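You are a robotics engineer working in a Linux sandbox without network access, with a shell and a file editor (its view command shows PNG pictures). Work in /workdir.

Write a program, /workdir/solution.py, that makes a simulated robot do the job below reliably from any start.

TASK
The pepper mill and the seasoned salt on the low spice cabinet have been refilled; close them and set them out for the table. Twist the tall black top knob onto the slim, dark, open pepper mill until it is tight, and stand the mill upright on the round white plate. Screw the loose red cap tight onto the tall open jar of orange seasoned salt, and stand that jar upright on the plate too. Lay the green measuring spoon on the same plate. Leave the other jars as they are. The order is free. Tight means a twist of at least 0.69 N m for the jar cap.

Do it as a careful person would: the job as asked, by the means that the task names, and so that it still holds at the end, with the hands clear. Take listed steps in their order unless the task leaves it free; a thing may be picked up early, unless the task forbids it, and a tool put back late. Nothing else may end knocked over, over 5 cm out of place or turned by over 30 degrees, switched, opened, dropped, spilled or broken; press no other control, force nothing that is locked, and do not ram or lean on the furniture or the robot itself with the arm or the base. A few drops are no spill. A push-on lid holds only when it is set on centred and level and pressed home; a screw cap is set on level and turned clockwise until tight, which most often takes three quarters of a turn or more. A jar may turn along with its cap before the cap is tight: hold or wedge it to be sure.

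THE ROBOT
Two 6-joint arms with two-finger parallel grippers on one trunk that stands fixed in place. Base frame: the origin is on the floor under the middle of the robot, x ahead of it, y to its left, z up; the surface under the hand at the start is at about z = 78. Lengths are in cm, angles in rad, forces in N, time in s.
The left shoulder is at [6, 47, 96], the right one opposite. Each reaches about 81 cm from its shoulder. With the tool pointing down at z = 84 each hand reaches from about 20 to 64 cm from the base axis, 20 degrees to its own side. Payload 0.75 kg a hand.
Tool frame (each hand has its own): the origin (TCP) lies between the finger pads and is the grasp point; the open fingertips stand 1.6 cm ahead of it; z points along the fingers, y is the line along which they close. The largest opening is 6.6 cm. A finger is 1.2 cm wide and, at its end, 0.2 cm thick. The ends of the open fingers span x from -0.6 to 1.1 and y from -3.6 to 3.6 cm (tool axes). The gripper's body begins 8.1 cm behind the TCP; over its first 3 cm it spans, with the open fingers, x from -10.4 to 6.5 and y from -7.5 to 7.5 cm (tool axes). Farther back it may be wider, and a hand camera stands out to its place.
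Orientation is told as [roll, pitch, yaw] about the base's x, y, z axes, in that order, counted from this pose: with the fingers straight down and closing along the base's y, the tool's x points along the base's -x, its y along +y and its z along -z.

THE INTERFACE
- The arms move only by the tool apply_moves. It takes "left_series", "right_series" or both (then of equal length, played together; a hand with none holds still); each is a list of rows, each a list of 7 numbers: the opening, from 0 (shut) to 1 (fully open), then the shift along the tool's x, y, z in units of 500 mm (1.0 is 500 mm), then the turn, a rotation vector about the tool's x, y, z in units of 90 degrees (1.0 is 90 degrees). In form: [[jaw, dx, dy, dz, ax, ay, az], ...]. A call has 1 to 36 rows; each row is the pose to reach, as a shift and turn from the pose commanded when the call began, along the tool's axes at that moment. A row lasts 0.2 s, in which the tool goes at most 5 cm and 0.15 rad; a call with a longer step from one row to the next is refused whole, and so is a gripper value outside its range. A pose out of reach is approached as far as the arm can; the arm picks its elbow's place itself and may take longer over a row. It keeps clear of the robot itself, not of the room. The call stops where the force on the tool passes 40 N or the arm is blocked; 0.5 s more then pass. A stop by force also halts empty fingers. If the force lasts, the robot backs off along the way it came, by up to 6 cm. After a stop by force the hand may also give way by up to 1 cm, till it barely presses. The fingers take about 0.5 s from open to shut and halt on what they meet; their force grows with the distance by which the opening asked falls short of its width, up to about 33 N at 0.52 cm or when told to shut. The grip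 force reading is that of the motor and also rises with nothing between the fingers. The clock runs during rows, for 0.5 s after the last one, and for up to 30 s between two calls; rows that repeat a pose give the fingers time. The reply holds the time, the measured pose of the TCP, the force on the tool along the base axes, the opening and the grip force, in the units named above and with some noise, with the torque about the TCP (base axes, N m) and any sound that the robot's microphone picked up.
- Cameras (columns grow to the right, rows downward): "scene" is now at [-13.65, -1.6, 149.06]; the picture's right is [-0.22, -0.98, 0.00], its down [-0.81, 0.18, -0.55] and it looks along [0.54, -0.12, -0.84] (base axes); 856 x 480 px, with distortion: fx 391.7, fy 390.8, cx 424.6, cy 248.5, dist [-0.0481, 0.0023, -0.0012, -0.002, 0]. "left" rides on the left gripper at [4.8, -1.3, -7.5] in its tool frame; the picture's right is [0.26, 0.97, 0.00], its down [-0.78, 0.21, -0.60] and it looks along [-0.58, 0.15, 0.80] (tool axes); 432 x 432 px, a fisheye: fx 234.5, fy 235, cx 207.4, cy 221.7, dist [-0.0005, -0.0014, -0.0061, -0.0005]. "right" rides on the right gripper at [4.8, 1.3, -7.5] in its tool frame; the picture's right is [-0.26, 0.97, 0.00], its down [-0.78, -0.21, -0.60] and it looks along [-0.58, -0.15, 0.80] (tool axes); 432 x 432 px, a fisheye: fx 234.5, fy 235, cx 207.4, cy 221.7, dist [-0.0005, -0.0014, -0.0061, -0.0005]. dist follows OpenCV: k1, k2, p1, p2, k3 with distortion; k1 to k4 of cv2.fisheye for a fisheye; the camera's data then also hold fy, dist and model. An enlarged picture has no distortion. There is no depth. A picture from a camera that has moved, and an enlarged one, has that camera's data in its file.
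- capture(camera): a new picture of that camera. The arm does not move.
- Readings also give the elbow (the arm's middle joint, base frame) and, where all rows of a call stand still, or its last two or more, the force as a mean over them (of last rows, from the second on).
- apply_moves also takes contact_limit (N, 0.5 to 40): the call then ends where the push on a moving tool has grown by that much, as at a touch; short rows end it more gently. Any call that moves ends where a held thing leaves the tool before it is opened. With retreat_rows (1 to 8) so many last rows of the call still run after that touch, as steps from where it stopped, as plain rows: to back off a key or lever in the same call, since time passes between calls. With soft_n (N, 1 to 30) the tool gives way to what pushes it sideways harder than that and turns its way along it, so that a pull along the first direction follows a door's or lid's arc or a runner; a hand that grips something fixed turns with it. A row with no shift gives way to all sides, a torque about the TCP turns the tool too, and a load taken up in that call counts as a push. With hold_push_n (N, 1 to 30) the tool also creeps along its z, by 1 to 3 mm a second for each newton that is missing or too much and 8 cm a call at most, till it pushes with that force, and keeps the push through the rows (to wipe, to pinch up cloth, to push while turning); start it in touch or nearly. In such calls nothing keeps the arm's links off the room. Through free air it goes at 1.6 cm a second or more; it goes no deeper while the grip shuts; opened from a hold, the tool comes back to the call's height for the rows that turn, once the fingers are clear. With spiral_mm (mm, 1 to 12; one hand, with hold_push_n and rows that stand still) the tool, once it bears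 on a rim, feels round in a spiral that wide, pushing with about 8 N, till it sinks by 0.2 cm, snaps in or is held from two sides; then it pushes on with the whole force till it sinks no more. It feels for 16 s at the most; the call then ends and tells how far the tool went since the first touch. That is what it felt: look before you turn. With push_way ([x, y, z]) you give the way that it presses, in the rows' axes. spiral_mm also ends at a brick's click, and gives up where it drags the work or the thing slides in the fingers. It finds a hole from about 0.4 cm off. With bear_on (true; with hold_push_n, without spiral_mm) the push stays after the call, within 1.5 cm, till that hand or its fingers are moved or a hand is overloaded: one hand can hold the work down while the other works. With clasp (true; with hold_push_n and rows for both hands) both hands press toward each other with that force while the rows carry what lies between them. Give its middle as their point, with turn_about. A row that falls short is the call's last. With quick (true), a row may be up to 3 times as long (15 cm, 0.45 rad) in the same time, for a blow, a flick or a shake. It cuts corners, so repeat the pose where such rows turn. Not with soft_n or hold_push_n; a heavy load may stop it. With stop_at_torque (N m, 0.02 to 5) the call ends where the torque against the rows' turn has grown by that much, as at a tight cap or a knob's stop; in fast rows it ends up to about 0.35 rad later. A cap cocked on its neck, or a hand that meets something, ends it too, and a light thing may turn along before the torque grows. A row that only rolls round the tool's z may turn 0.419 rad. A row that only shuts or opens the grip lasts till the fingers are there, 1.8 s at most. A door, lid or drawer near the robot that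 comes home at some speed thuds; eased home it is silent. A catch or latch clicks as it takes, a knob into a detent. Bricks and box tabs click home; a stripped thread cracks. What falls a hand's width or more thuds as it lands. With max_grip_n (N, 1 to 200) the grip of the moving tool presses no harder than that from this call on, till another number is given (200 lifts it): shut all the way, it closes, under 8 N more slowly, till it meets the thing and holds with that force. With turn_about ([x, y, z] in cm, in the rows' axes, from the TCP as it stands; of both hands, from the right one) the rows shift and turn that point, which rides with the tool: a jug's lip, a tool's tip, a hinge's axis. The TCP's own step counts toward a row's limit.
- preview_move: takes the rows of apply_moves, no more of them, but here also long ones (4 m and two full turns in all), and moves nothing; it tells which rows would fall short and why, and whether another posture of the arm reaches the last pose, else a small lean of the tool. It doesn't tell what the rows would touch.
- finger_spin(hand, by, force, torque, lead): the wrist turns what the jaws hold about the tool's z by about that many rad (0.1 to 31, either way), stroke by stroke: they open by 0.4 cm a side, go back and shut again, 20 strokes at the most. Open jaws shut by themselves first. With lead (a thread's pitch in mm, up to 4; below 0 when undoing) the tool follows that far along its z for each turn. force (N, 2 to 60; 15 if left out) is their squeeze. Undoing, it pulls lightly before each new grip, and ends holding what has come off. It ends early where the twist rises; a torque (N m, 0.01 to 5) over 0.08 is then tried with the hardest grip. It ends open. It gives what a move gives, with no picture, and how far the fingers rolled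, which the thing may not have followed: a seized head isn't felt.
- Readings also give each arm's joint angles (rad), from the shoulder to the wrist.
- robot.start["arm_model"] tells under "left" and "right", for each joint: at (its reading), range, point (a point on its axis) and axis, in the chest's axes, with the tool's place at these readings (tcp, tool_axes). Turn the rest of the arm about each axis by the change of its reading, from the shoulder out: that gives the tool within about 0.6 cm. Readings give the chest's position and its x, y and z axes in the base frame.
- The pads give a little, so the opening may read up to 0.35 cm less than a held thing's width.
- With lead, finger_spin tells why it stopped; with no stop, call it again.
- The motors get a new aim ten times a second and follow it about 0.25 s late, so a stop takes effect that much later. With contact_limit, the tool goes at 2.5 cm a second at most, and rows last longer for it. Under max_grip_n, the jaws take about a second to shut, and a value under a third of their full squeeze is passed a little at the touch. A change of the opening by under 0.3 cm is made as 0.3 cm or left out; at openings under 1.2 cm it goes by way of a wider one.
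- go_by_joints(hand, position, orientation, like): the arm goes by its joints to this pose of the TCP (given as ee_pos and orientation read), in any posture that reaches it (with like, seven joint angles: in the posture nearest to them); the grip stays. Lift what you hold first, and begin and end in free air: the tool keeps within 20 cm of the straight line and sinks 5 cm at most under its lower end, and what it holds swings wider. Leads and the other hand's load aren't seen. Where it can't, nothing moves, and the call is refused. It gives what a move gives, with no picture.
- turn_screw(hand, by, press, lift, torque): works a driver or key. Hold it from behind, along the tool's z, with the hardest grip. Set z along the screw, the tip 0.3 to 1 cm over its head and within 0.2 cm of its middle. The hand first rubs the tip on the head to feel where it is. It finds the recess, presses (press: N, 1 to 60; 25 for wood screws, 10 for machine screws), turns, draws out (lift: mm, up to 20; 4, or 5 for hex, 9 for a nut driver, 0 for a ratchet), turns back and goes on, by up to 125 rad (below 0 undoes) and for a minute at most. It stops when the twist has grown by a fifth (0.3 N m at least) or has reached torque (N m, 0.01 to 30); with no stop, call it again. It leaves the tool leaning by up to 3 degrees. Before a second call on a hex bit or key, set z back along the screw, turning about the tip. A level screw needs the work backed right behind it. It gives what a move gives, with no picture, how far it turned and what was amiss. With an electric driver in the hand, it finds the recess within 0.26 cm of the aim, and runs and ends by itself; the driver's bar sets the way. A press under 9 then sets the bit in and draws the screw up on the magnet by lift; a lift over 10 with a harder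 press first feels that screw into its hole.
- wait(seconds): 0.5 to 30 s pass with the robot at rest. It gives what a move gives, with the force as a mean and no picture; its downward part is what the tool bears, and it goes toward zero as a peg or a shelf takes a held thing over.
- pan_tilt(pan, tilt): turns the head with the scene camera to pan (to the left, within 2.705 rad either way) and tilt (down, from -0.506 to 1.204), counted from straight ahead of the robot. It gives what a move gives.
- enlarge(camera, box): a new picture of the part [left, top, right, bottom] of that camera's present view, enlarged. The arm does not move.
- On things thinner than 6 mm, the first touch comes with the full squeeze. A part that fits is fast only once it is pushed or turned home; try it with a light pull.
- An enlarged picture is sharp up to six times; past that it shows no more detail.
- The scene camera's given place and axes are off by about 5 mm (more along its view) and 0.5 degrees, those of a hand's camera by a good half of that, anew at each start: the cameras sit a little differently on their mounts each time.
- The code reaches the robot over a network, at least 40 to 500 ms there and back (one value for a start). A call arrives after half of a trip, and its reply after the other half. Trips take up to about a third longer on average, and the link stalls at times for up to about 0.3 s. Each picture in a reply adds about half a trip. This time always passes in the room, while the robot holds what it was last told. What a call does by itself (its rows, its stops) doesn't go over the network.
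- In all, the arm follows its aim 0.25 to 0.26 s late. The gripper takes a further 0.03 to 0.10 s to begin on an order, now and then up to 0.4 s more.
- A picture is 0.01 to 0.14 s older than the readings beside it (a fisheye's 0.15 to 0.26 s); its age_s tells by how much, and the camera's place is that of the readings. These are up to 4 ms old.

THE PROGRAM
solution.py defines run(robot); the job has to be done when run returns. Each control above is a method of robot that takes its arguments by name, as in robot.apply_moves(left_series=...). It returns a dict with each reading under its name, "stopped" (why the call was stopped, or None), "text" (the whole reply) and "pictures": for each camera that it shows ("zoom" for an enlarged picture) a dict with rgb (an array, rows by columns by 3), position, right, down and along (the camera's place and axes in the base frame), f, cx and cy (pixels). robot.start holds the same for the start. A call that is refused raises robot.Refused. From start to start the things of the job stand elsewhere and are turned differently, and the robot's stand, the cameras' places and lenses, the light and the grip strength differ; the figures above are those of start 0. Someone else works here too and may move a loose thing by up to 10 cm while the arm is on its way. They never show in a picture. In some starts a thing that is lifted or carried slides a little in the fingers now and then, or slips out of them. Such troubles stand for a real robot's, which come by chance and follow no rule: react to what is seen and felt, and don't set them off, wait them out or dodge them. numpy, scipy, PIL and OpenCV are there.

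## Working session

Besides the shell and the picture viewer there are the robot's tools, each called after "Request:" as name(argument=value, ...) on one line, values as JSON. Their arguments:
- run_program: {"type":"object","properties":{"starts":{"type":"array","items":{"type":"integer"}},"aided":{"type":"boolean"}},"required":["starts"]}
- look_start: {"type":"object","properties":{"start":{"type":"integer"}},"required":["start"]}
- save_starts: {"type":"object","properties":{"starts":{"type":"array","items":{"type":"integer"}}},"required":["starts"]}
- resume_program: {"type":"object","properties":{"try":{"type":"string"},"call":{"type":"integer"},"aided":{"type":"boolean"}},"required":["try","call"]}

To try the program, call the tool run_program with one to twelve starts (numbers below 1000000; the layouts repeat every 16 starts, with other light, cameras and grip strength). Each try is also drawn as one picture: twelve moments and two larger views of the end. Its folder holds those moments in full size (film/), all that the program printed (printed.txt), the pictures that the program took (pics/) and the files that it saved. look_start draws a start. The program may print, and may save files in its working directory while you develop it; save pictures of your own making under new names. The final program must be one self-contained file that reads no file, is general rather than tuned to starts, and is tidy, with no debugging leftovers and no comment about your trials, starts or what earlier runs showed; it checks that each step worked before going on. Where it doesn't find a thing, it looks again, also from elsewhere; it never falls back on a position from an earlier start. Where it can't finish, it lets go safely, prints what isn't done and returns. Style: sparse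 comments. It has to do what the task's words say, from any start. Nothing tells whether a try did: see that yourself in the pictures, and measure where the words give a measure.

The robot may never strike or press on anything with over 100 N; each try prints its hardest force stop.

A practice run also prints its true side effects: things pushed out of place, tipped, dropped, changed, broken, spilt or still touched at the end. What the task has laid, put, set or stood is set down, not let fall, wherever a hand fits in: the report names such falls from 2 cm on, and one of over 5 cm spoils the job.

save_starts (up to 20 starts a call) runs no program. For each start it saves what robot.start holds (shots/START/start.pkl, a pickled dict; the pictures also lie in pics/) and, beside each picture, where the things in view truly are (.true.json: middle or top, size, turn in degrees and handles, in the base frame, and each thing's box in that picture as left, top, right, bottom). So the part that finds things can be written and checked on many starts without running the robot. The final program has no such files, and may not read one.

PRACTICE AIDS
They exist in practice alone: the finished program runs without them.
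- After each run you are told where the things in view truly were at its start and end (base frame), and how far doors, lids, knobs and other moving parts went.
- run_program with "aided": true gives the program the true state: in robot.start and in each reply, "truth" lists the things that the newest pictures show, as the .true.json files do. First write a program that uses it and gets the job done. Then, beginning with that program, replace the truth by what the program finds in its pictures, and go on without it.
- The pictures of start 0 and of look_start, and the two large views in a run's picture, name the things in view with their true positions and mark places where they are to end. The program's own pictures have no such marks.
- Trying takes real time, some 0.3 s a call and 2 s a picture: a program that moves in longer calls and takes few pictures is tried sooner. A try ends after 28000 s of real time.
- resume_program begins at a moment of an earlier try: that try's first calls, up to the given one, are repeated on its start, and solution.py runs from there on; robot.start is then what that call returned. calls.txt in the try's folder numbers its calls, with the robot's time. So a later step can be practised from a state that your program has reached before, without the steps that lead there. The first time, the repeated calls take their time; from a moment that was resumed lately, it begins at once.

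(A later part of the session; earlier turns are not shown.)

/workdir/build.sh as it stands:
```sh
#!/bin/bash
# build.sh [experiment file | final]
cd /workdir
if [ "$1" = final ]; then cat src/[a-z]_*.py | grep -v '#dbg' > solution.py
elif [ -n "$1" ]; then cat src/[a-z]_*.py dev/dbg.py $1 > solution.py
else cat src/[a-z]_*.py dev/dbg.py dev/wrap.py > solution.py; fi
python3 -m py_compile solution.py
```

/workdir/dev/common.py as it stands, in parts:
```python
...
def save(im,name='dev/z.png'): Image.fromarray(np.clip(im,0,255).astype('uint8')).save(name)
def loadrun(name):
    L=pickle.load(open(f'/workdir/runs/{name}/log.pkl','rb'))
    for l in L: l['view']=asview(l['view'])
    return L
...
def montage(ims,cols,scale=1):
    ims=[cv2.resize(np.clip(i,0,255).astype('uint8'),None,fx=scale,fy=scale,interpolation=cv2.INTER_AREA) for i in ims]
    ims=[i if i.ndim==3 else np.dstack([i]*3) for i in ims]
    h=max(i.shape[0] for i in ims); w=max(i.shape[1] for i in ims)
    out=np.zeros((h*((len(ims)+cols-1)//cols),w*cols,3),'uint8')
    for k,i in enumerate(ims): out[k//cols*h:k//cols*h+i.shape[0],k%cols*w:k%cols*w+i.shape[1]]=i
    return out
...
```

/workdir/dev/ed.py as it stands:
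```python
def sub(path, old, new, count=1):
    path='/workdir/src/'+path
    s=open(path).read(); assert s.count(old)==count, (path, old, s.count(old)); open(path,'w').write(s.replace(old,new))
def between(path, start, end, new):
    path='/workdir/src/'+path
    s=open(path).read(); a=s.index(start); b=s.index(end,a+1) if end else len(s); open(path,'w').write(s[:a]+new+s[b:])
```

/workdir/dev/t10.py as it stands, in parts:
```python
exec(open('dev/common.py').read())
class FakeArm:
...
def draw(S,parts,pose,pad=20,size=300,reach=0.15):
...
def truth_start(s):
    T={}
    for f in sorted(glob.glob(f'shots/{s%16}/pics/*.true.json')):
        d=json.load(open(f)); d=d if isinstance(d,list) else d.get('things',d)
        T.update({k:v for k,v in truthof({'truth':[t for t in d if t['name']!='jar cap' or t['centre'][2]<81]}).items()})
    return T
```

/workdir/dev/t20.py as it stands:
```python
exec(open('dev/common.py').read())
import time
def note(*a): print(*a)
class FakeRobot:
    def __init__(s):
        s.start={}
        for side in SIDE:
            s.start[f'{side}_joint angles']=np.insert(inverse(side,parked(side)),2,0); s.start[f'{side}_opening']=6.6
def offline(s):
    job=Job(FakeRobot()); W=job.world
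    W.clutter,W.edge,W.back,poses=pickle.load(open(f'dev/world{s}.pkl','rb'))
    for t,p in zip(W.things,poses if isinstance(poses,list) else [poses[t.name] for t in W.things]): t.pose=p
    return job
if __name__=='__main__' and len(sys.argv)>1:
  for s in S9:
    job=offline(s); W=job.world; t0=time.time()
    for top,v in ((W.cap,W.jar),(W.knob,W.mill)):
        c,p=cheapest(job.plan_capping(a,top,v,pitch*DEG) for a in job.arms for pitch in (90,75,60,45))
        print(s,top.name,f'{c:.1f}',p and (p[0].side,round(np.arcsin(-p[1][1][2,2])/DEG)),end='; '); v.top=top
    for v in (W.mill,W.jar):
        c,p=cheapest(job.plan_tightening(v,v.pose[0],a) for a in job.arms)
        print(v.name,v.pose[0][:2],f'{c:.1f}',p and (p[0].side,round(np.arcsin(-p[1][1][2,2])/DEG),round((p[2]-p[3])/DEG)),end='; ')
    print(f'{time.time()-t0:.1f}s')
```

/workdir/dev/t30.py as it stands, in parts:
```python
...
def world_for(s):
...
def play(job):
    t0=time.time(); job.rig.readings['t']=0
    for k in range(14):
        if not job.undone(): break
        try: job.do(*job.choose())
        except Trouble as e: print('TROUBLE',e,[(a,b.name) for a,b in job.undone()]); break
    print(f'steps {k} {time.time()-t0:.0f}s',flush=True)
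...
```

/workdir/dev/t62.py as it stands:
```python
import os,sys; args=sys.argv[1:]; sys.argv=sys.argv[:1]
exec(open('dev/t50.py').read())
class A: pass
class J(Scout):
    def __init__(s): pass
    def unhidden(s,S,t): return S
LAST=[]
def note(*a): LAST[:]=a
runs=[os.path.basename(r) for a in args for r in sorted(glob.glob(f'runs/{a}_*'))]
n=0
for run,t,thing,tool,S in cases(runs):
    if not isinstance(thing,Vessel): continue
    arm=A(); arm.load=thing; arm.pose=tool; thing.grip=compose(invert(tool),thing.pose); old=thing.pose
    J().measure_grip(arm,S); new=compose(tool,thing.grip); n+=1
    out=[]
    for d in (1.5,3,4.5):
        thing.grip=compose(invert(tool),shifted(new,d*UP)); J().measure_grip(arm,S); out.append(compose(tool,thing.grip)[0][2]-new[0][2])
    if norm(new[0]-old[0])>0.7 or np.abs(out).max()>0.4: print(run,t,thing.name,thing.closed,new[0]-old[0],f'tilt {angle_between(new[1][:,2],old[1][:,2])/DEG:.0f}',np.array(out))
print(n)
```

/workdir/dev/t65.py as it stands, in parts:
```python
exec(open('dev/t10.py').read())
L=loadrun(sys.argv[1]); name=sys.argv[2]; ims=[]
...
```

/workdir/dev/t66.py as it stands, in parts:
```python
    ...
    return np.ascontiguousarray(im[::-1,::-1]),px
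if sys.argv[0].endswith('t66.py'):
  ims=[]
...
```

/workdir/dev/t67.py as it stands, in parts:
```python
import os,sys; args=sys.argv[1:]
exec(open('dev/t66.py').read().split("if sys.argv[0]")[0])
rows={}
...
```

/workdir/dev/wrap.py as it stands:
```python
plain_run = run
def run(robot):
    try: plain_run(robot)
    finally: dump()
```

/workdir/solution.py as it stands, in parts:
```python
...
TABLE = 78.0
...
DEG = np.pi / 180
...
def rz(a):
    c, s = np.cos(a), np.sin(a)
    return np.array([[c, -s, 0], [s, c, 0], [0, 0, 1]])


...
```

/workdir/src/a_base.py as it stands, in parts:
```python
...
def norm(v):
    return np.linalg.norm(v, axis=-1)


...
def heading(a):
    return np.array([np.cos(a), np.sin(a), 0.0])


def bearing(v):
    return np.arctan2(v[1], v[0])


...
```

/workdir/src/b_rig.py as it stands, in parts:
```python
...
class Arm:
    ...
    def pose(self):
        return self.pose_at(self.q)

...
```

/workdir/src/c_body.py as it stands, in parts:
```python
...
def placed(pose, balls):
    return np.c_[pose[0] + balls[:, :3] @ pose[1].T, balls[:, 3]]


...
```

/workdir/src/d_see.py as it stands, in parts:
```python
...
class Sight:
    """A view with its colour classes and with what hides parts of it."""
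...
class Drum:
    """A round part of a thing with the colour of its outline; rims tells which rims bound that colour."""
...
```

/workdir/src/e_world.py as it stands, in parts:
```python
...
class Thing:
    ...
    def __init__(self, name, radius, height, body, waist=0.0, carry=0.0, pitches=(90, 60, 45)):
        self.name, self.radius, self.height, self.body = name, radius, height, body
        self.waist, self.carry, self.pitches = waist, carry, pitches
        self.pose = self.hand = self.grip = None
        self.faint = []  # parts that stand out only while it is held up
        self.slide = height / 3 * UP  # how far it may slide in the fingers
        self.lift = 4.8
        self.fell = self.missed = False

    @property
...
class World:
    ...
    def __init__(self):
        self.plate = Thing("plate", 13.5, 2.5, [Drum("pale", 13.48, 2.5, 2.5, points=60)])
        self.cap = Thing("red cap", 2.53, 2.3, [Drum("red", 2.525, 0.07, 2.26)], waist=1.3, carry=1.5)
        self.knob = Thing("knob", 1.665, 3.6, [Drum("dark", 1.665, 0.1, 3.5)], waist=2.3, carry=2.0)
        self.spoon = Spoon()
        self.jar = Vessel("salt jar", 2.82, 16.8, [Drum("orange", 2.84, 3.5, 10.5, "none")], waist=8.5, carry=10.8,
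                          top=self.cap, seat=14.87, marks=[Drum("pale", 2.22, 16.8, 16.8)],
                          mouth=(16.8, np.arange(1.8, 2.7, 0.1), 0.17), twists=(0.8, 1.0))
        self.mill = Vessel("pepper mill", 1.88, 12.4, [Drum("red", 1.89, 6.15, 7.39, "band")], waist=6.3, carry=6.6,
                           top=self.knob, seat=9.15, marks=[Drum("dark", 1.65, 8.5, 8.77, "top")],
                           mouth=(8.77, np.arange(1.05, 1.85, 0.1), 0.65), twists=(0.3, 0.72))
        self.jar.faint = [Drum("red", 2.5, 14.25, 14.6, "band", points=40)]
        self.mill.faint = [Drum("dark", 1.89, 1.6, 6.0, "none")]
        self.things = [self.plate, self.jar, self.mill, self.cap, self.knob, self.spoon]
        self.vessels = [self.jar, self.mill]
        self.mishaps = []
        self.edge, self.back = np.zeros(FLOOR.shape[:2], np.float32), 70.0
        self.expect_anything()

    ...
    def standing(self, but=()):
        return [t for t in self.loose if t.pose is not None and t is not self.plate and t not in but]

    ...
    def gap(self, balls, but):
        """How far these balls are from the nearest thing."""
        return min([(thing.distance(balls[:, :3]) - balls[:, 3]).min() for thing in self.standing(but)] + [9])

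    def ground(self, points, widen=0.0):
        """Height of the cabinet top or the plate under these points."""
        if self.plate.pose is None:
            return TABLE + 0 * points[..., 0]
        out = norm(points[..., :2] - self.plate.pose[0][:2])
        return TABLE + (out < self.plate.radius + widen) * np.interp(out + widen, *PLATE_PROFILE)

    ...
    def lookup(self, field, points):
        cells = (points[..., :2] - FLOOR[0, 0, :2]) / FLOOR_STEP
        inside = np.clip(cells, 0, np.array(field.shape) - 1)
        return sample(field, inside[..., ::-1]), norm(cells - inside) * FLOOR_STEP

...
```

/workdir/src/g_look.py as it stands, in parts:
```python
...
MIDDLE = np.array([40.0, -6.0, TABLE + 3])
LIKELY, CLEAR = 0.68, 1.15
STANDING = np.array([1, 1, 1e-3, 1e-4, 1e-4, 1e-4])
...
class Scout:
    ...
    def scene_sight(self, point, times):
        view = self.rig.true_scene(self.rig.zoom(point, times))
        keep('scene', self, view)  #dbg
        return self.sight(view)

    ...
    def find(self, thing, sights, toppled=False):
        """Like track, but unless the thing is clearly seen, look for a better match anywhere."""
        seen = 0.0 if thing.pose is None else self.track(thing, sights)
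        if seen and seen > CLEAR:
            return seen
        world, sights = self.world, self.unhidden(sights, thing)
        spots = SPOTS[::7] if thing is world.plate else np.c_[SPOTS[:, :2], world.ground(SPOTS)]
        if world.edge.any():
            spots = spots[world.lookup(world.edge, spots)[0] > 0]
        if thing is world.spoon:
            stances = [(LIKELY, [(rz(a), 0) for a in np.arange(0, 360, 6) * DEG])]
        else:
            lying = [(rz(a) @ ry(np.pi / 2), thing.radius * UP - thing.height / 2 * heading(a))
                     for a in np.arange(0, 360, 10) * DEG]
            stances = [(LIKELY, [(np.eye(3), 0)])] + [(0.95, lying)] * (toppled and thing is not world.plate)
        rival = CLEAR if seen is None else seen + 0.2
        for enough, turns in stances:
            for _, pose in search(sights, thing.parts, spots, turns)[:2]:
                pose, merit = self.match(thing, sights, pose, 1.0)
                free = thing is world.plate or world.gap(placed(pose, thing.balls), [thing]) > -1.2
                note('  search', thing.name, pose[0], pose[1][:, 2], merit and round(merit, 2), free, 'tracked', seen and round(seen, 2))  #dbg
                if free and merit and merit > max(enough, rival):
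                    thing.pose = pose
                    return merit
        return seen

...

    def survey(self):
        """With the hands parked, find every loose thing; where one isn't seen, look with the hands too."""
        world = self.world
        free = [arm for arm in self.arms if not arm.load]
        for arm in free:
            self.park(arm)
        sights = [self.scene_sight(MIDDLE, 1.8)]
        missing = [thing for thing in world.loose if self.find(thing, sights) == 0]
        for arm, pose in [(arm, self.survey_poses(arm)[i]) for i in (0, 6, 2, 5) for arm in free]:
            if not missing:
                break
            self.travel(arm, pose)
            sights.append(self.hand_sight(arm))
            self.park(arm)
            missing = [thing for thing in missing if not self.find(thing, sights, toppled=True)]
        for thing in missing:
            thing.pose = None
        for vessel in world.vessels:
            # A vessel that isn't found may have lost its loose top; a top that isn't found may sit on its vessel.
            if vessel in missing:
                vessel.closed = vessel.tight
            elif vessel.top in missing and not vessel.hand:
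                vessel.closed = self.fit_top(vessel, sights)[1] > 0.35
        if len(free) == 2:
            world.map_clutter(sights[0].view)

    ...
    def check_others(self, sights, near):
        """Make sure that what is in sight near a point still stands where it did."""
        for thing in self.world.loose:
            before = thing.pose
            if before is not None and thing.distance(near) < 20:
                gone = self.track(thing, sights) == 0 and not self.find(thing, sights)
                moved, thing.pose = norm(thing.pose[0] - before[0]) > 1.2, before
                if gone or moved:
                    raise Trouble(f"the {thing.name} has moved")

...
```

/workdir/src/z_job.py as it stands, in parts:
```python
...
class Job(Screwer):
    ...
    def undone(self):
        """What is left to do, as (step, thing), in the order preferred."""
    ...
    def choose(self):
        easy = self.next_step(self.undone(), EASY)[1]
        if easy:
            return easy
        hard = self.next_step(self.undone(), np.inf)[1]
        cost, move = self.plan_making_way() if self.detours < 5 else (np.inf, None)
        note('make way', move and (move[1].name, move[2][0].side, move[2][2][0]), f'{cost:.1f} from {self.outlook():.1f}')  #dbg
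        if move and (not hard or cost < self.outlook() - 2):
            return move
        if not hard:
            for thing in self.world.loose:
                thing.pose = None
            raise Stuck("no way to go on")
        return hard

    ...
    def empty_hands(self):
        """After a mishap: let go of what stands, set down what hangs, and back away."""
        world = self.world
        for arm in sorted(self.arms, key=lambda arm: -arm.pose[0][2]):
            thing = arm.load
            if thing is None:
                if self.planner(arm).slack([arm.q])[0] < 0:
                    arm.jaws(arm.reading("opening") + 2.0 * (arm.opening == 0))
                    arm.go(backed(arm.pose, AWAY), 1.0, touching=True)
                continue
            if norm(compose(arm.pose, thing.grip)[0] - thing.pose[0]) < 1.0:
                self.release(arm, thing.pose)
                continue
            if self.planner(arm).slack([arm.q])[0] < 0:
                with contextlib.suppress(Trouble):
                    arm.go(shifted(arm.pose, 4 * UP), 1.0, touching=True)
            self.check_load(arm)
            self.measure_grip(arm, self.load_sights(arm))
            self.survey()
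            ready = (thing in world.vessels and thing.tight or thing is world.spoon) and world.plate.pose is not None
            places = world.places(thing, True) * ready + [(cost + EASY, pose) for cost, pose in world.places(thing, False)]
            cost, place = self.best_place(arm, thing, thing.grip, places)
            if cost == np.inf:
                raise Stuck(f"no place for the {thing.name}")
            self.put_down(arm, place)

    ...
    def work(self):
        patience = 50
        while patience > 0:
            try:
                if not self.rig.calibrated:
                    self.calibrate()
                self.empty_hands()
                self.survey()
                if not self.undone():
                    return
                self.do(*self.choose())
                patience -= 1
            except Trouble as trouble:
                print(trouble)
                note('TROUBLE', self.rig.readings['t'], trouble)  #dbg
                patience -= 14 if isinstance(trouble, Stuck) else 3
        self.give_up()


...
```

```bash
cd /workdir; cat > dev/t68.py <<'E'
import os,sys
exec(open('dev/t66.py').read().split("if sys.argv[0]")[0]); exec(open('dev/t10.py').read().split("exec(open('dev/common.py').read())")[1])
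RING=Drum("red", 2.5, 14.25, 14.6, "band", points=40); TOP=Drum("pale", 2.22, 16.8, 16.8)
VAR={'now':([Drum("orange", 2.84, 3.5, 10.5, "none")],[TOP]),'ring':([Drum("orange", 2.84, 3.5, 10.5, "none")],[TOP,RING]),
     'ring only':([Drum("orange", 2.84, 3.5, 10.5, "none")],[RING]),'foot':([Drum("orange", 2.84, 0.3, 10.5, "foot")],[TOP,RING])}
del VAR['foot']
ims=[]; res={k:[] for k in VAR}
for r in sorted(glob.glob('runs/02[013]_*'))+['runs/022_start41']:
    run=os.path.basename(r); s=int(run.split('start')[1]); T=truth_start(s); L=loadrun(run)
    l0=next(l for l in L if l['tag']=='scene'); l=next(l for l in L if all(p is not None for p in l['poses'].values()))
    off=np.mean([l['poses'][n][0][:2]-T[k]['centre'][:2] for k,n in (('cap','red cap'),('knob','knob'))],0)
    true=np.r_[T['salt']['centre'][:2]+off,TABLE]; out=[]
    for k,(body,marks) in VAR.items():
        job=Job(FakeRobot()); W=job.world; W.jar.body,W.jar.marks=body,marks; S=[Sight(l0['view'],l0['balls'])]
        m=job.find(W.jar,S); e=norm(W.jar.pose[0]-true) if m else 9
        res[k].append((m,e)); out.append(f'{m:.2f} e{e:.1f}')
    if min(v[-1][0] for v in res.values())<1.05 or max(v[-1][1] for v in res.values())>0.5:
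        print(run,*out,sep=' | ')
        if len(ims)<8: ims.append(draw(S[0],VAR['ring'][0]+VAR['ring'][1],(true,np.eye(3)),size=330))
for k,v in res.items(): print(k,np.median(v,0))
save(montage(ims,4))
E
timeout 570 python3 dev/t68.py
```

```text
020_start3 | 1.02 e0.2 | 0.95 e0.1 | 0.85 e0.3
020_start6 | 1.07 e0.0 | 0.97 e0.1 | 1.13 e0.2
021_start22 | 1.13 e0.0 | 1.04 e0.1 | 1.18 e0.2
021_start23 | 1.03 e0.0 | 0.91 e0.0 | 1.07 e0.1
021_start25 | 0.00 e9.0 | 0.87 e0.0 | 0.94 e0.1
023_start500000 | 1.19 e0.1 | 1.05 e0.1 | 1.11 e0.2
023_start500003 | 1.02 e0.1 | 1.01 e0.2 | 0.92 e0.3
023_start500006 | 1.07 e0.0 | 0.95 e0.1 | 1.09 e0.1
023_start500007 | 1.05 e0.0 | 0.97 e0.1 | 1.15 e0.1
023_start500009 | 0.00 e9.0 | 0.88 e0.0 | 0.92 e0.1
022_start41 | 0.78 e2.1 | 0.89 e0.0 | 0.98 e0.1
now [1.42 0.07]
ring [1.2  0.09]
ring only [1.21 0.17]
```

View /workdir/dev/z.png

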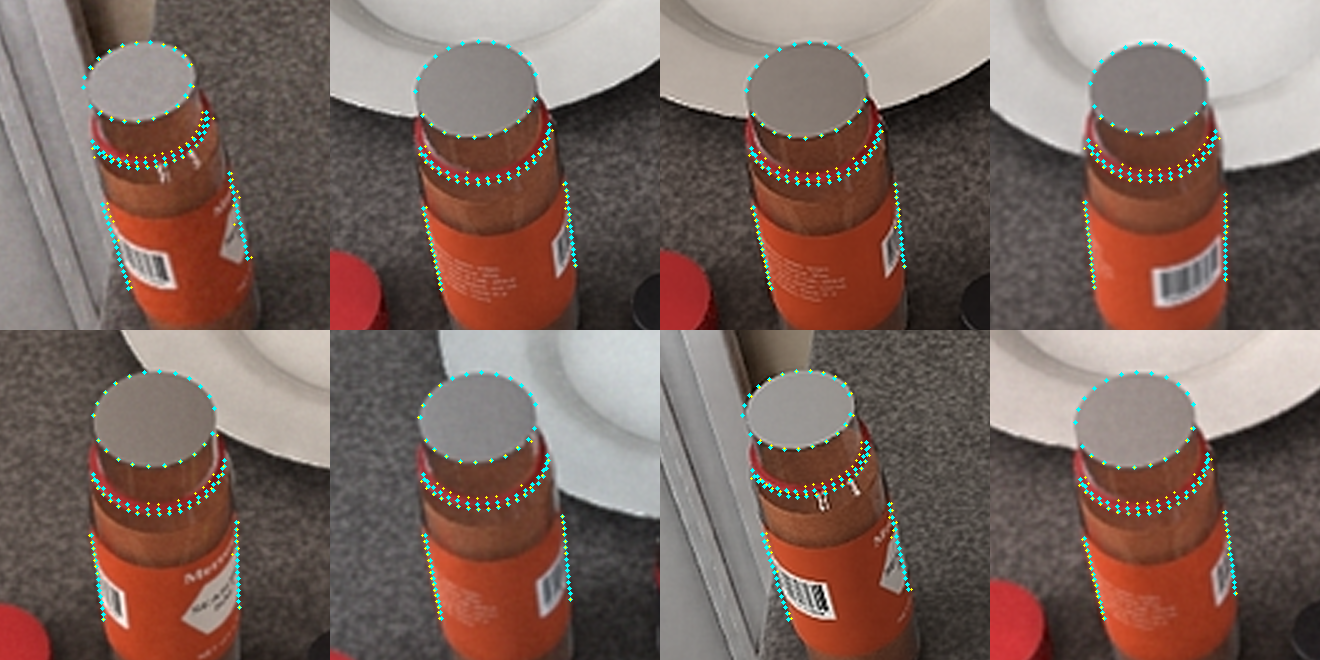

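```bash
cd /workdir; sed -e 's/^del VAR.*/B=[Drum("orange", 2.84, 3.5, 10.5, "none")]; VAR={f"{r} {a} {b}":(B,[TOP,Drum("red",r,a,b,"band",points=32)]) for r,a,b in ((2.5,14.3,14.9),(2.5,14.4,15.0),(2.5,14.3,14.75),(2.45,14.2,14.9))}/' -e 's/if len(ims)<8.*/pass/' -e '/^save/d' dev/t68.py > dev/t69.py; timeout 570 python3 dev/t69.py
```

```text
021_start25 | 1.07 e0.0 | 1.08 e0.0 | 1.00 e0.0 | 1.12 e0.0
023_start500009 | 1.06 e0.0 | 1.09 e0.0 | 1.00 e0.0 | 1.07 e0.0
022_start41 | 1.08 e0.0 | 1.06 e0.0 | 1.00 e0.0 | 1.10 e0.0
2.5 14.3 14.9 [1.4  0.07]
2.5 14.4 15.0 [1.4  0.06]
2.5 14.3 14.75 [1.36 0.08]
2.45 14.2 14.9 [1.44 0.06]
```

```bash
cd /workdir; cat > /tmp/edit4.py <<'E'
exec(open('dev/ed.py').read())
sub('e_world.py', '''        self.jar.faint = [Drum("red", 2.5, 14.25, 14.6, "band", points=40)]
''', '''        self.knob.likely = 0.95  # much else is dark too
''')
sub('e_world.py', '''seat=14.87, marks=[Drum("pale", 2.22, 16.8, 16.8)],
''', '''seat=14.87,
                          marks=[Drum("pale", 2.22, 16.8, 16.8), Drum("red", 2.45, 14.2, 14.9, "band", points=32)],
''')
sub('e_world.py', '''        self.lift = 4.8
''', '''        self.lift = 4.8
        self.likely = 0.68  # the least merit of a match that finds it
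''')
sub('g_look.py', 'LIKELY, CLEAR = 0.68, 1.15', 'CLEAR = 1.15')
sub('g_look.py', '(LIKELY, ', '(thing.likely, ', 2)
sub('g_look.py', '[(0.95, lying)]', '[(thing.likely + 0.27, lying)]')
E
python3 /tmp/edit4.py; cat > dev/t70.py <<'E'
import sys,io; args=sys.argv[1:]
exec(open('dev/t30.py').read().split("if sys.argv[0].endswith")[0])
def random_world(seed):
    rng=np.random.default_rng(seed); s=seed%16; job=world_for(s); W=job.world
    for a in job.arms: a.errors=np.r_[rng.normal(size=6)*1.5*DEG,np.zeros(12)]
    moved=[]
    for th in ([W.spoon] if seed>=1000 else [])+([W.things[rng.integers(6)]] if seed>=2000 else []):
        old=th.pose
        for _ in range(200):
            th.pose=(old[0]+rng.uniform(2,10)*heading(rng.uniform(0,7)),rz(rng.uniform(0,7)) if th is W.spoon else old[1])
            if th is W.plate:
                if W.lookup(W.edge,th.pose[0][None])[0]>9 and W.lookup(W.clutter,th.pose[0][None])[0]>14 and all(norm(placed(t.pose,t.balls)[:,:2]-th.pose[0][:2]).min()>14.5+t.radius for t in W.standing()): break
                continue
            b=placed(th.pose,th.balls)
            if W.gap(b,[th])>1.0 and (W.ground(b,th.radius+1)==TABLE).all() and (np.minimum(W.lookup(W.edge,b)[0],W.lookup(W.clutter,b)[0])-b[:,3]).min()>1.5: break
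        else: th.pose=old
        moved.append(f'{th.name} {np.round(th.pose[0][:2])} {bearing(th.pose[1][:,0])/DEG:.0f}')
    return job,moved
if sys.argv[0].endswith('t70.py'):
  seeds=range(int(args[0]),int(args[1]),int(args[2])) if len(args)==3 and int(args[2])<5 else map(int,args)
  for seed in seeds:
    job,moved=random_world(seed); print(seed,moved,end=': '); play(job)
E
(timeout 570 python3 dev/t70.py 0 64 1 > /tmp/a.txt 2>&1 & timeout 570 python3 dev/t70.py 1000 1064 1 > /tmp/b.txt 2>&1; wait; for f in /tmp/a.txt /tmp/b.txt; do grep -c "steps" $f; grep -B1 "TROUBLE\|NO ROUTE\|Error" $f | grep -v "^steps\|^--" | cut -c1-420; done)
```

```text
54
62
1006 ['spoon [ 33. -15.] 56']: [spoon right p75 -> [-0. -1.]P] [close salt jar left] [close pepper mill right] [tighten pepper mill right 300] [pepper mill right p45 -> [ 4. -4.]P] [tighten salt jar left 300] [salt jar left p60 -> [-3.  3.]P] steps 7 2s
1007 ['spoon [ 35. -27.] 166']: [close salt jar left] [tighten salt jar left 300] [salt jar left p15 -> [38. 22.]] [close pepper mill left] [tighten pepper mill left 300] [pepper mill right p45 -> [ 4. -4.]P] [salt jar left p15 -> [-3.  3.]P] TROUBLE no way to go on [('lay', 'spoon'), ('stand', 'pepper mill'), ('stand', 'salt jar')]
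```

```bash
cd /workdir; cat > /tmp/edit5.py <<'E'
exec(open('dev/ed.py').read())
sub('z_job.py', '''            for thing in self.world.loose:
                thing.pose = None
            raise Stuck''', '''            raise Stuck''')
sub('z_job.py', '''        patience = 50
''', '''        patience, stuck = 50, False
''')
sub('z_job.py', '''                self.survey()
                if not self.undone():''', '''                self.survey(afresh=stuck)
                if not self.undone():''')
sub('z_job.py', '''                patience -= 1
''', '''                patience, stuck = patience - 1, False
''')
sub('z_job.py', '''                patience -= 14 if isinstance(trouble, Stuck) else 3
''', '''                stuck = isinstance(trouble, Stuck)
                patience -= 14 if stuck else 3
''')
sub('g_look.py', '''    def survey(self):''', '''    def survey(self, afresh=False):''')
sub('g_look.py', '''        sights = [self.scene_sight(MIDDLE, 1.8)]
''', '''        sights = [self.scene_sight(MIDDLE, 1.8)]
        for thing in world.loose if afresh else ():
            thing.pose = None
''')
E
python3 /tmp/edit5.py; (timeout 570 python3 dev/t70.py 2000 2200 2 > /tmp/a.txt 2>&1 & timeout 570 python3 dev/t70.py 2001 2200 2 > /tmp/b.txt 2>&1; wait; for f in /tmp/a.txt /tmp/b.txt; do grep -c "steps" $f; grep "TROUBLE\|NO ROUTE\|Error" $f | grep -v "^steps\|^--" | cut -c1-520; done)
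```

```text
35
  NO ROUTE carry [ 0.96  0.37  1.83 -0.22  0.84  1.13] [ 1.22  0.87  0.92 -0.04  1.14  0.47] [0.27 3.46] lean 0.0 slack -4.361219439433906 [ 36.45 -15.87  84.89] [32.57  7.5  84.89]
2044 ['spoon [ 32. -17.] 3', 'plate [58. -2.] 0']: [close salt jar left] [close pepper mill right] [tighten pepper mill right 300] [tighten salt jar left 300] [spoon right p52 -> [-3.  2.]P] [pepper mill right p30 -> [ 32. -11.]] [pepper mill right p45 -> [-2. -5.]P] [salt jar left p15 -> [32. -5.]] [salt jar right p15 -> [32. -5.]] [salt jar right p15 -> [32. -5.]] [salt jar right p15 -> [32. -5.]] [salt jar right p15 -> [32. -5.]] TROUBLE no way to go on [('stand', 'salt jar')]
48
2013 ['spoon [ 41. -22.] 89', 'salt jar [34. 23.] 0']: [close salt jar left] [close pepper mill right] [tighten pepper mill right 300] [tighten salt jar left 300] [pepper mill right p60 -> [ 1. -5.]P] [salt jar left p60 -> [-3.  3.]P] TROUBLE no way to go on [('lay', 'spoon')]
2021 ['spoon [ 44. -20.] 104', 'plate [63. -5.] -0']: [close salt jar left] [close pepper mill right] [tighten pepper mill right 300] [salt jar left p15 -> [35. 16.]] [tighten salt jar left 300] [spoon right p90 -> [ 35. -17.]] [spoon right p42 -> [-3. -1.]P] [salt jar right p15 -> [-3.  3.]P] [pepper mill left p15 -> [32.  1.]] [pepper mill left p15 -> [32.  1.]] [pepper mill left p15 -> [32.  1.]] [pepper mill left p15 -> [32.  1.]] [pepper mill left p15 -> [32.  1.]] TROUBLE no way to go on [('stand', 'pepper mi
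2053 ['spoon [ 35. -29.] 157', 'pepper mill [ 35. -10.] 0']: [close salt jar left] [close pepper mill right] [tighten pepper mill right 300] [salt jar left p15 -> [35. 16.]] [tighten salt jar left 300] [pepper mill right p45 -> [ 4. -4.]P] [salt jar left p45 -> [-3.  3.]P] TROUBLE no way to go on [('lay', 'spoon')]
2085 ['spoon [ 43. -29.] 15', 'knob [40. -4.] -0']: [close salt jar left] [close pepper mill right] [tighten pepper mill right 300] [salt jar left p15 -> [35. 16.]] [tighten salt jar left 300] [pepper mill right p30 -> [ 4. -4.]P] [salt jar right p15 -> [-3.  3.]P] TROUBLE no way to go on [('lay', 'spoon')]
```

```bash
cd /workdir; timeout 400 python3 dev/t62.py 020 023 | head -20; ./build.sh
```

```text
020_start11 648.8 pepper mill True [-0.08  0.24 -0.71] tilt 0 [0. 0. 0.]
020_start2 209.4 salt jar False [ 0.03  0.09 -1.42] tilt 0 [ 0.1  -0.04 -0.01]
020_start6 690.7 salt jar True [-0.07  0.13 -2.14] tilt 0 [-0. -0.  0.]
023_start500000 806.6 salt jar True [-0.08  0.18 -4.02] tilt 0 [ 0.  0. -0.]
023_start500002 229.4 salt jar False [ 0.1   0.   -0.76] tilt 0 [0. 0. 0.]
023_start500002 233.7 salt jar False [ 0.1   0.   -0.84] tilt 0 [-0.   -0.01  0.  ]
023_start500031 402.7 salt jar True [0.78 0.16 0.46] tilt 0 [0. 0. 0.]
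023_start500031 411.0 salt jar True [ 0.24 -0.03 -0.68] tilt 0 [ 0.  0. -0.]
023_start500031 415.4 salt jar True [ 0.07 -0.03 -0.85] tilt 0 [-0.  0.  0.]
023_start500031 419.7 salt jar True [ 0.26 -0.09 -1.06] tilt 0 [-0.01 -0.   -0.01]
227
```

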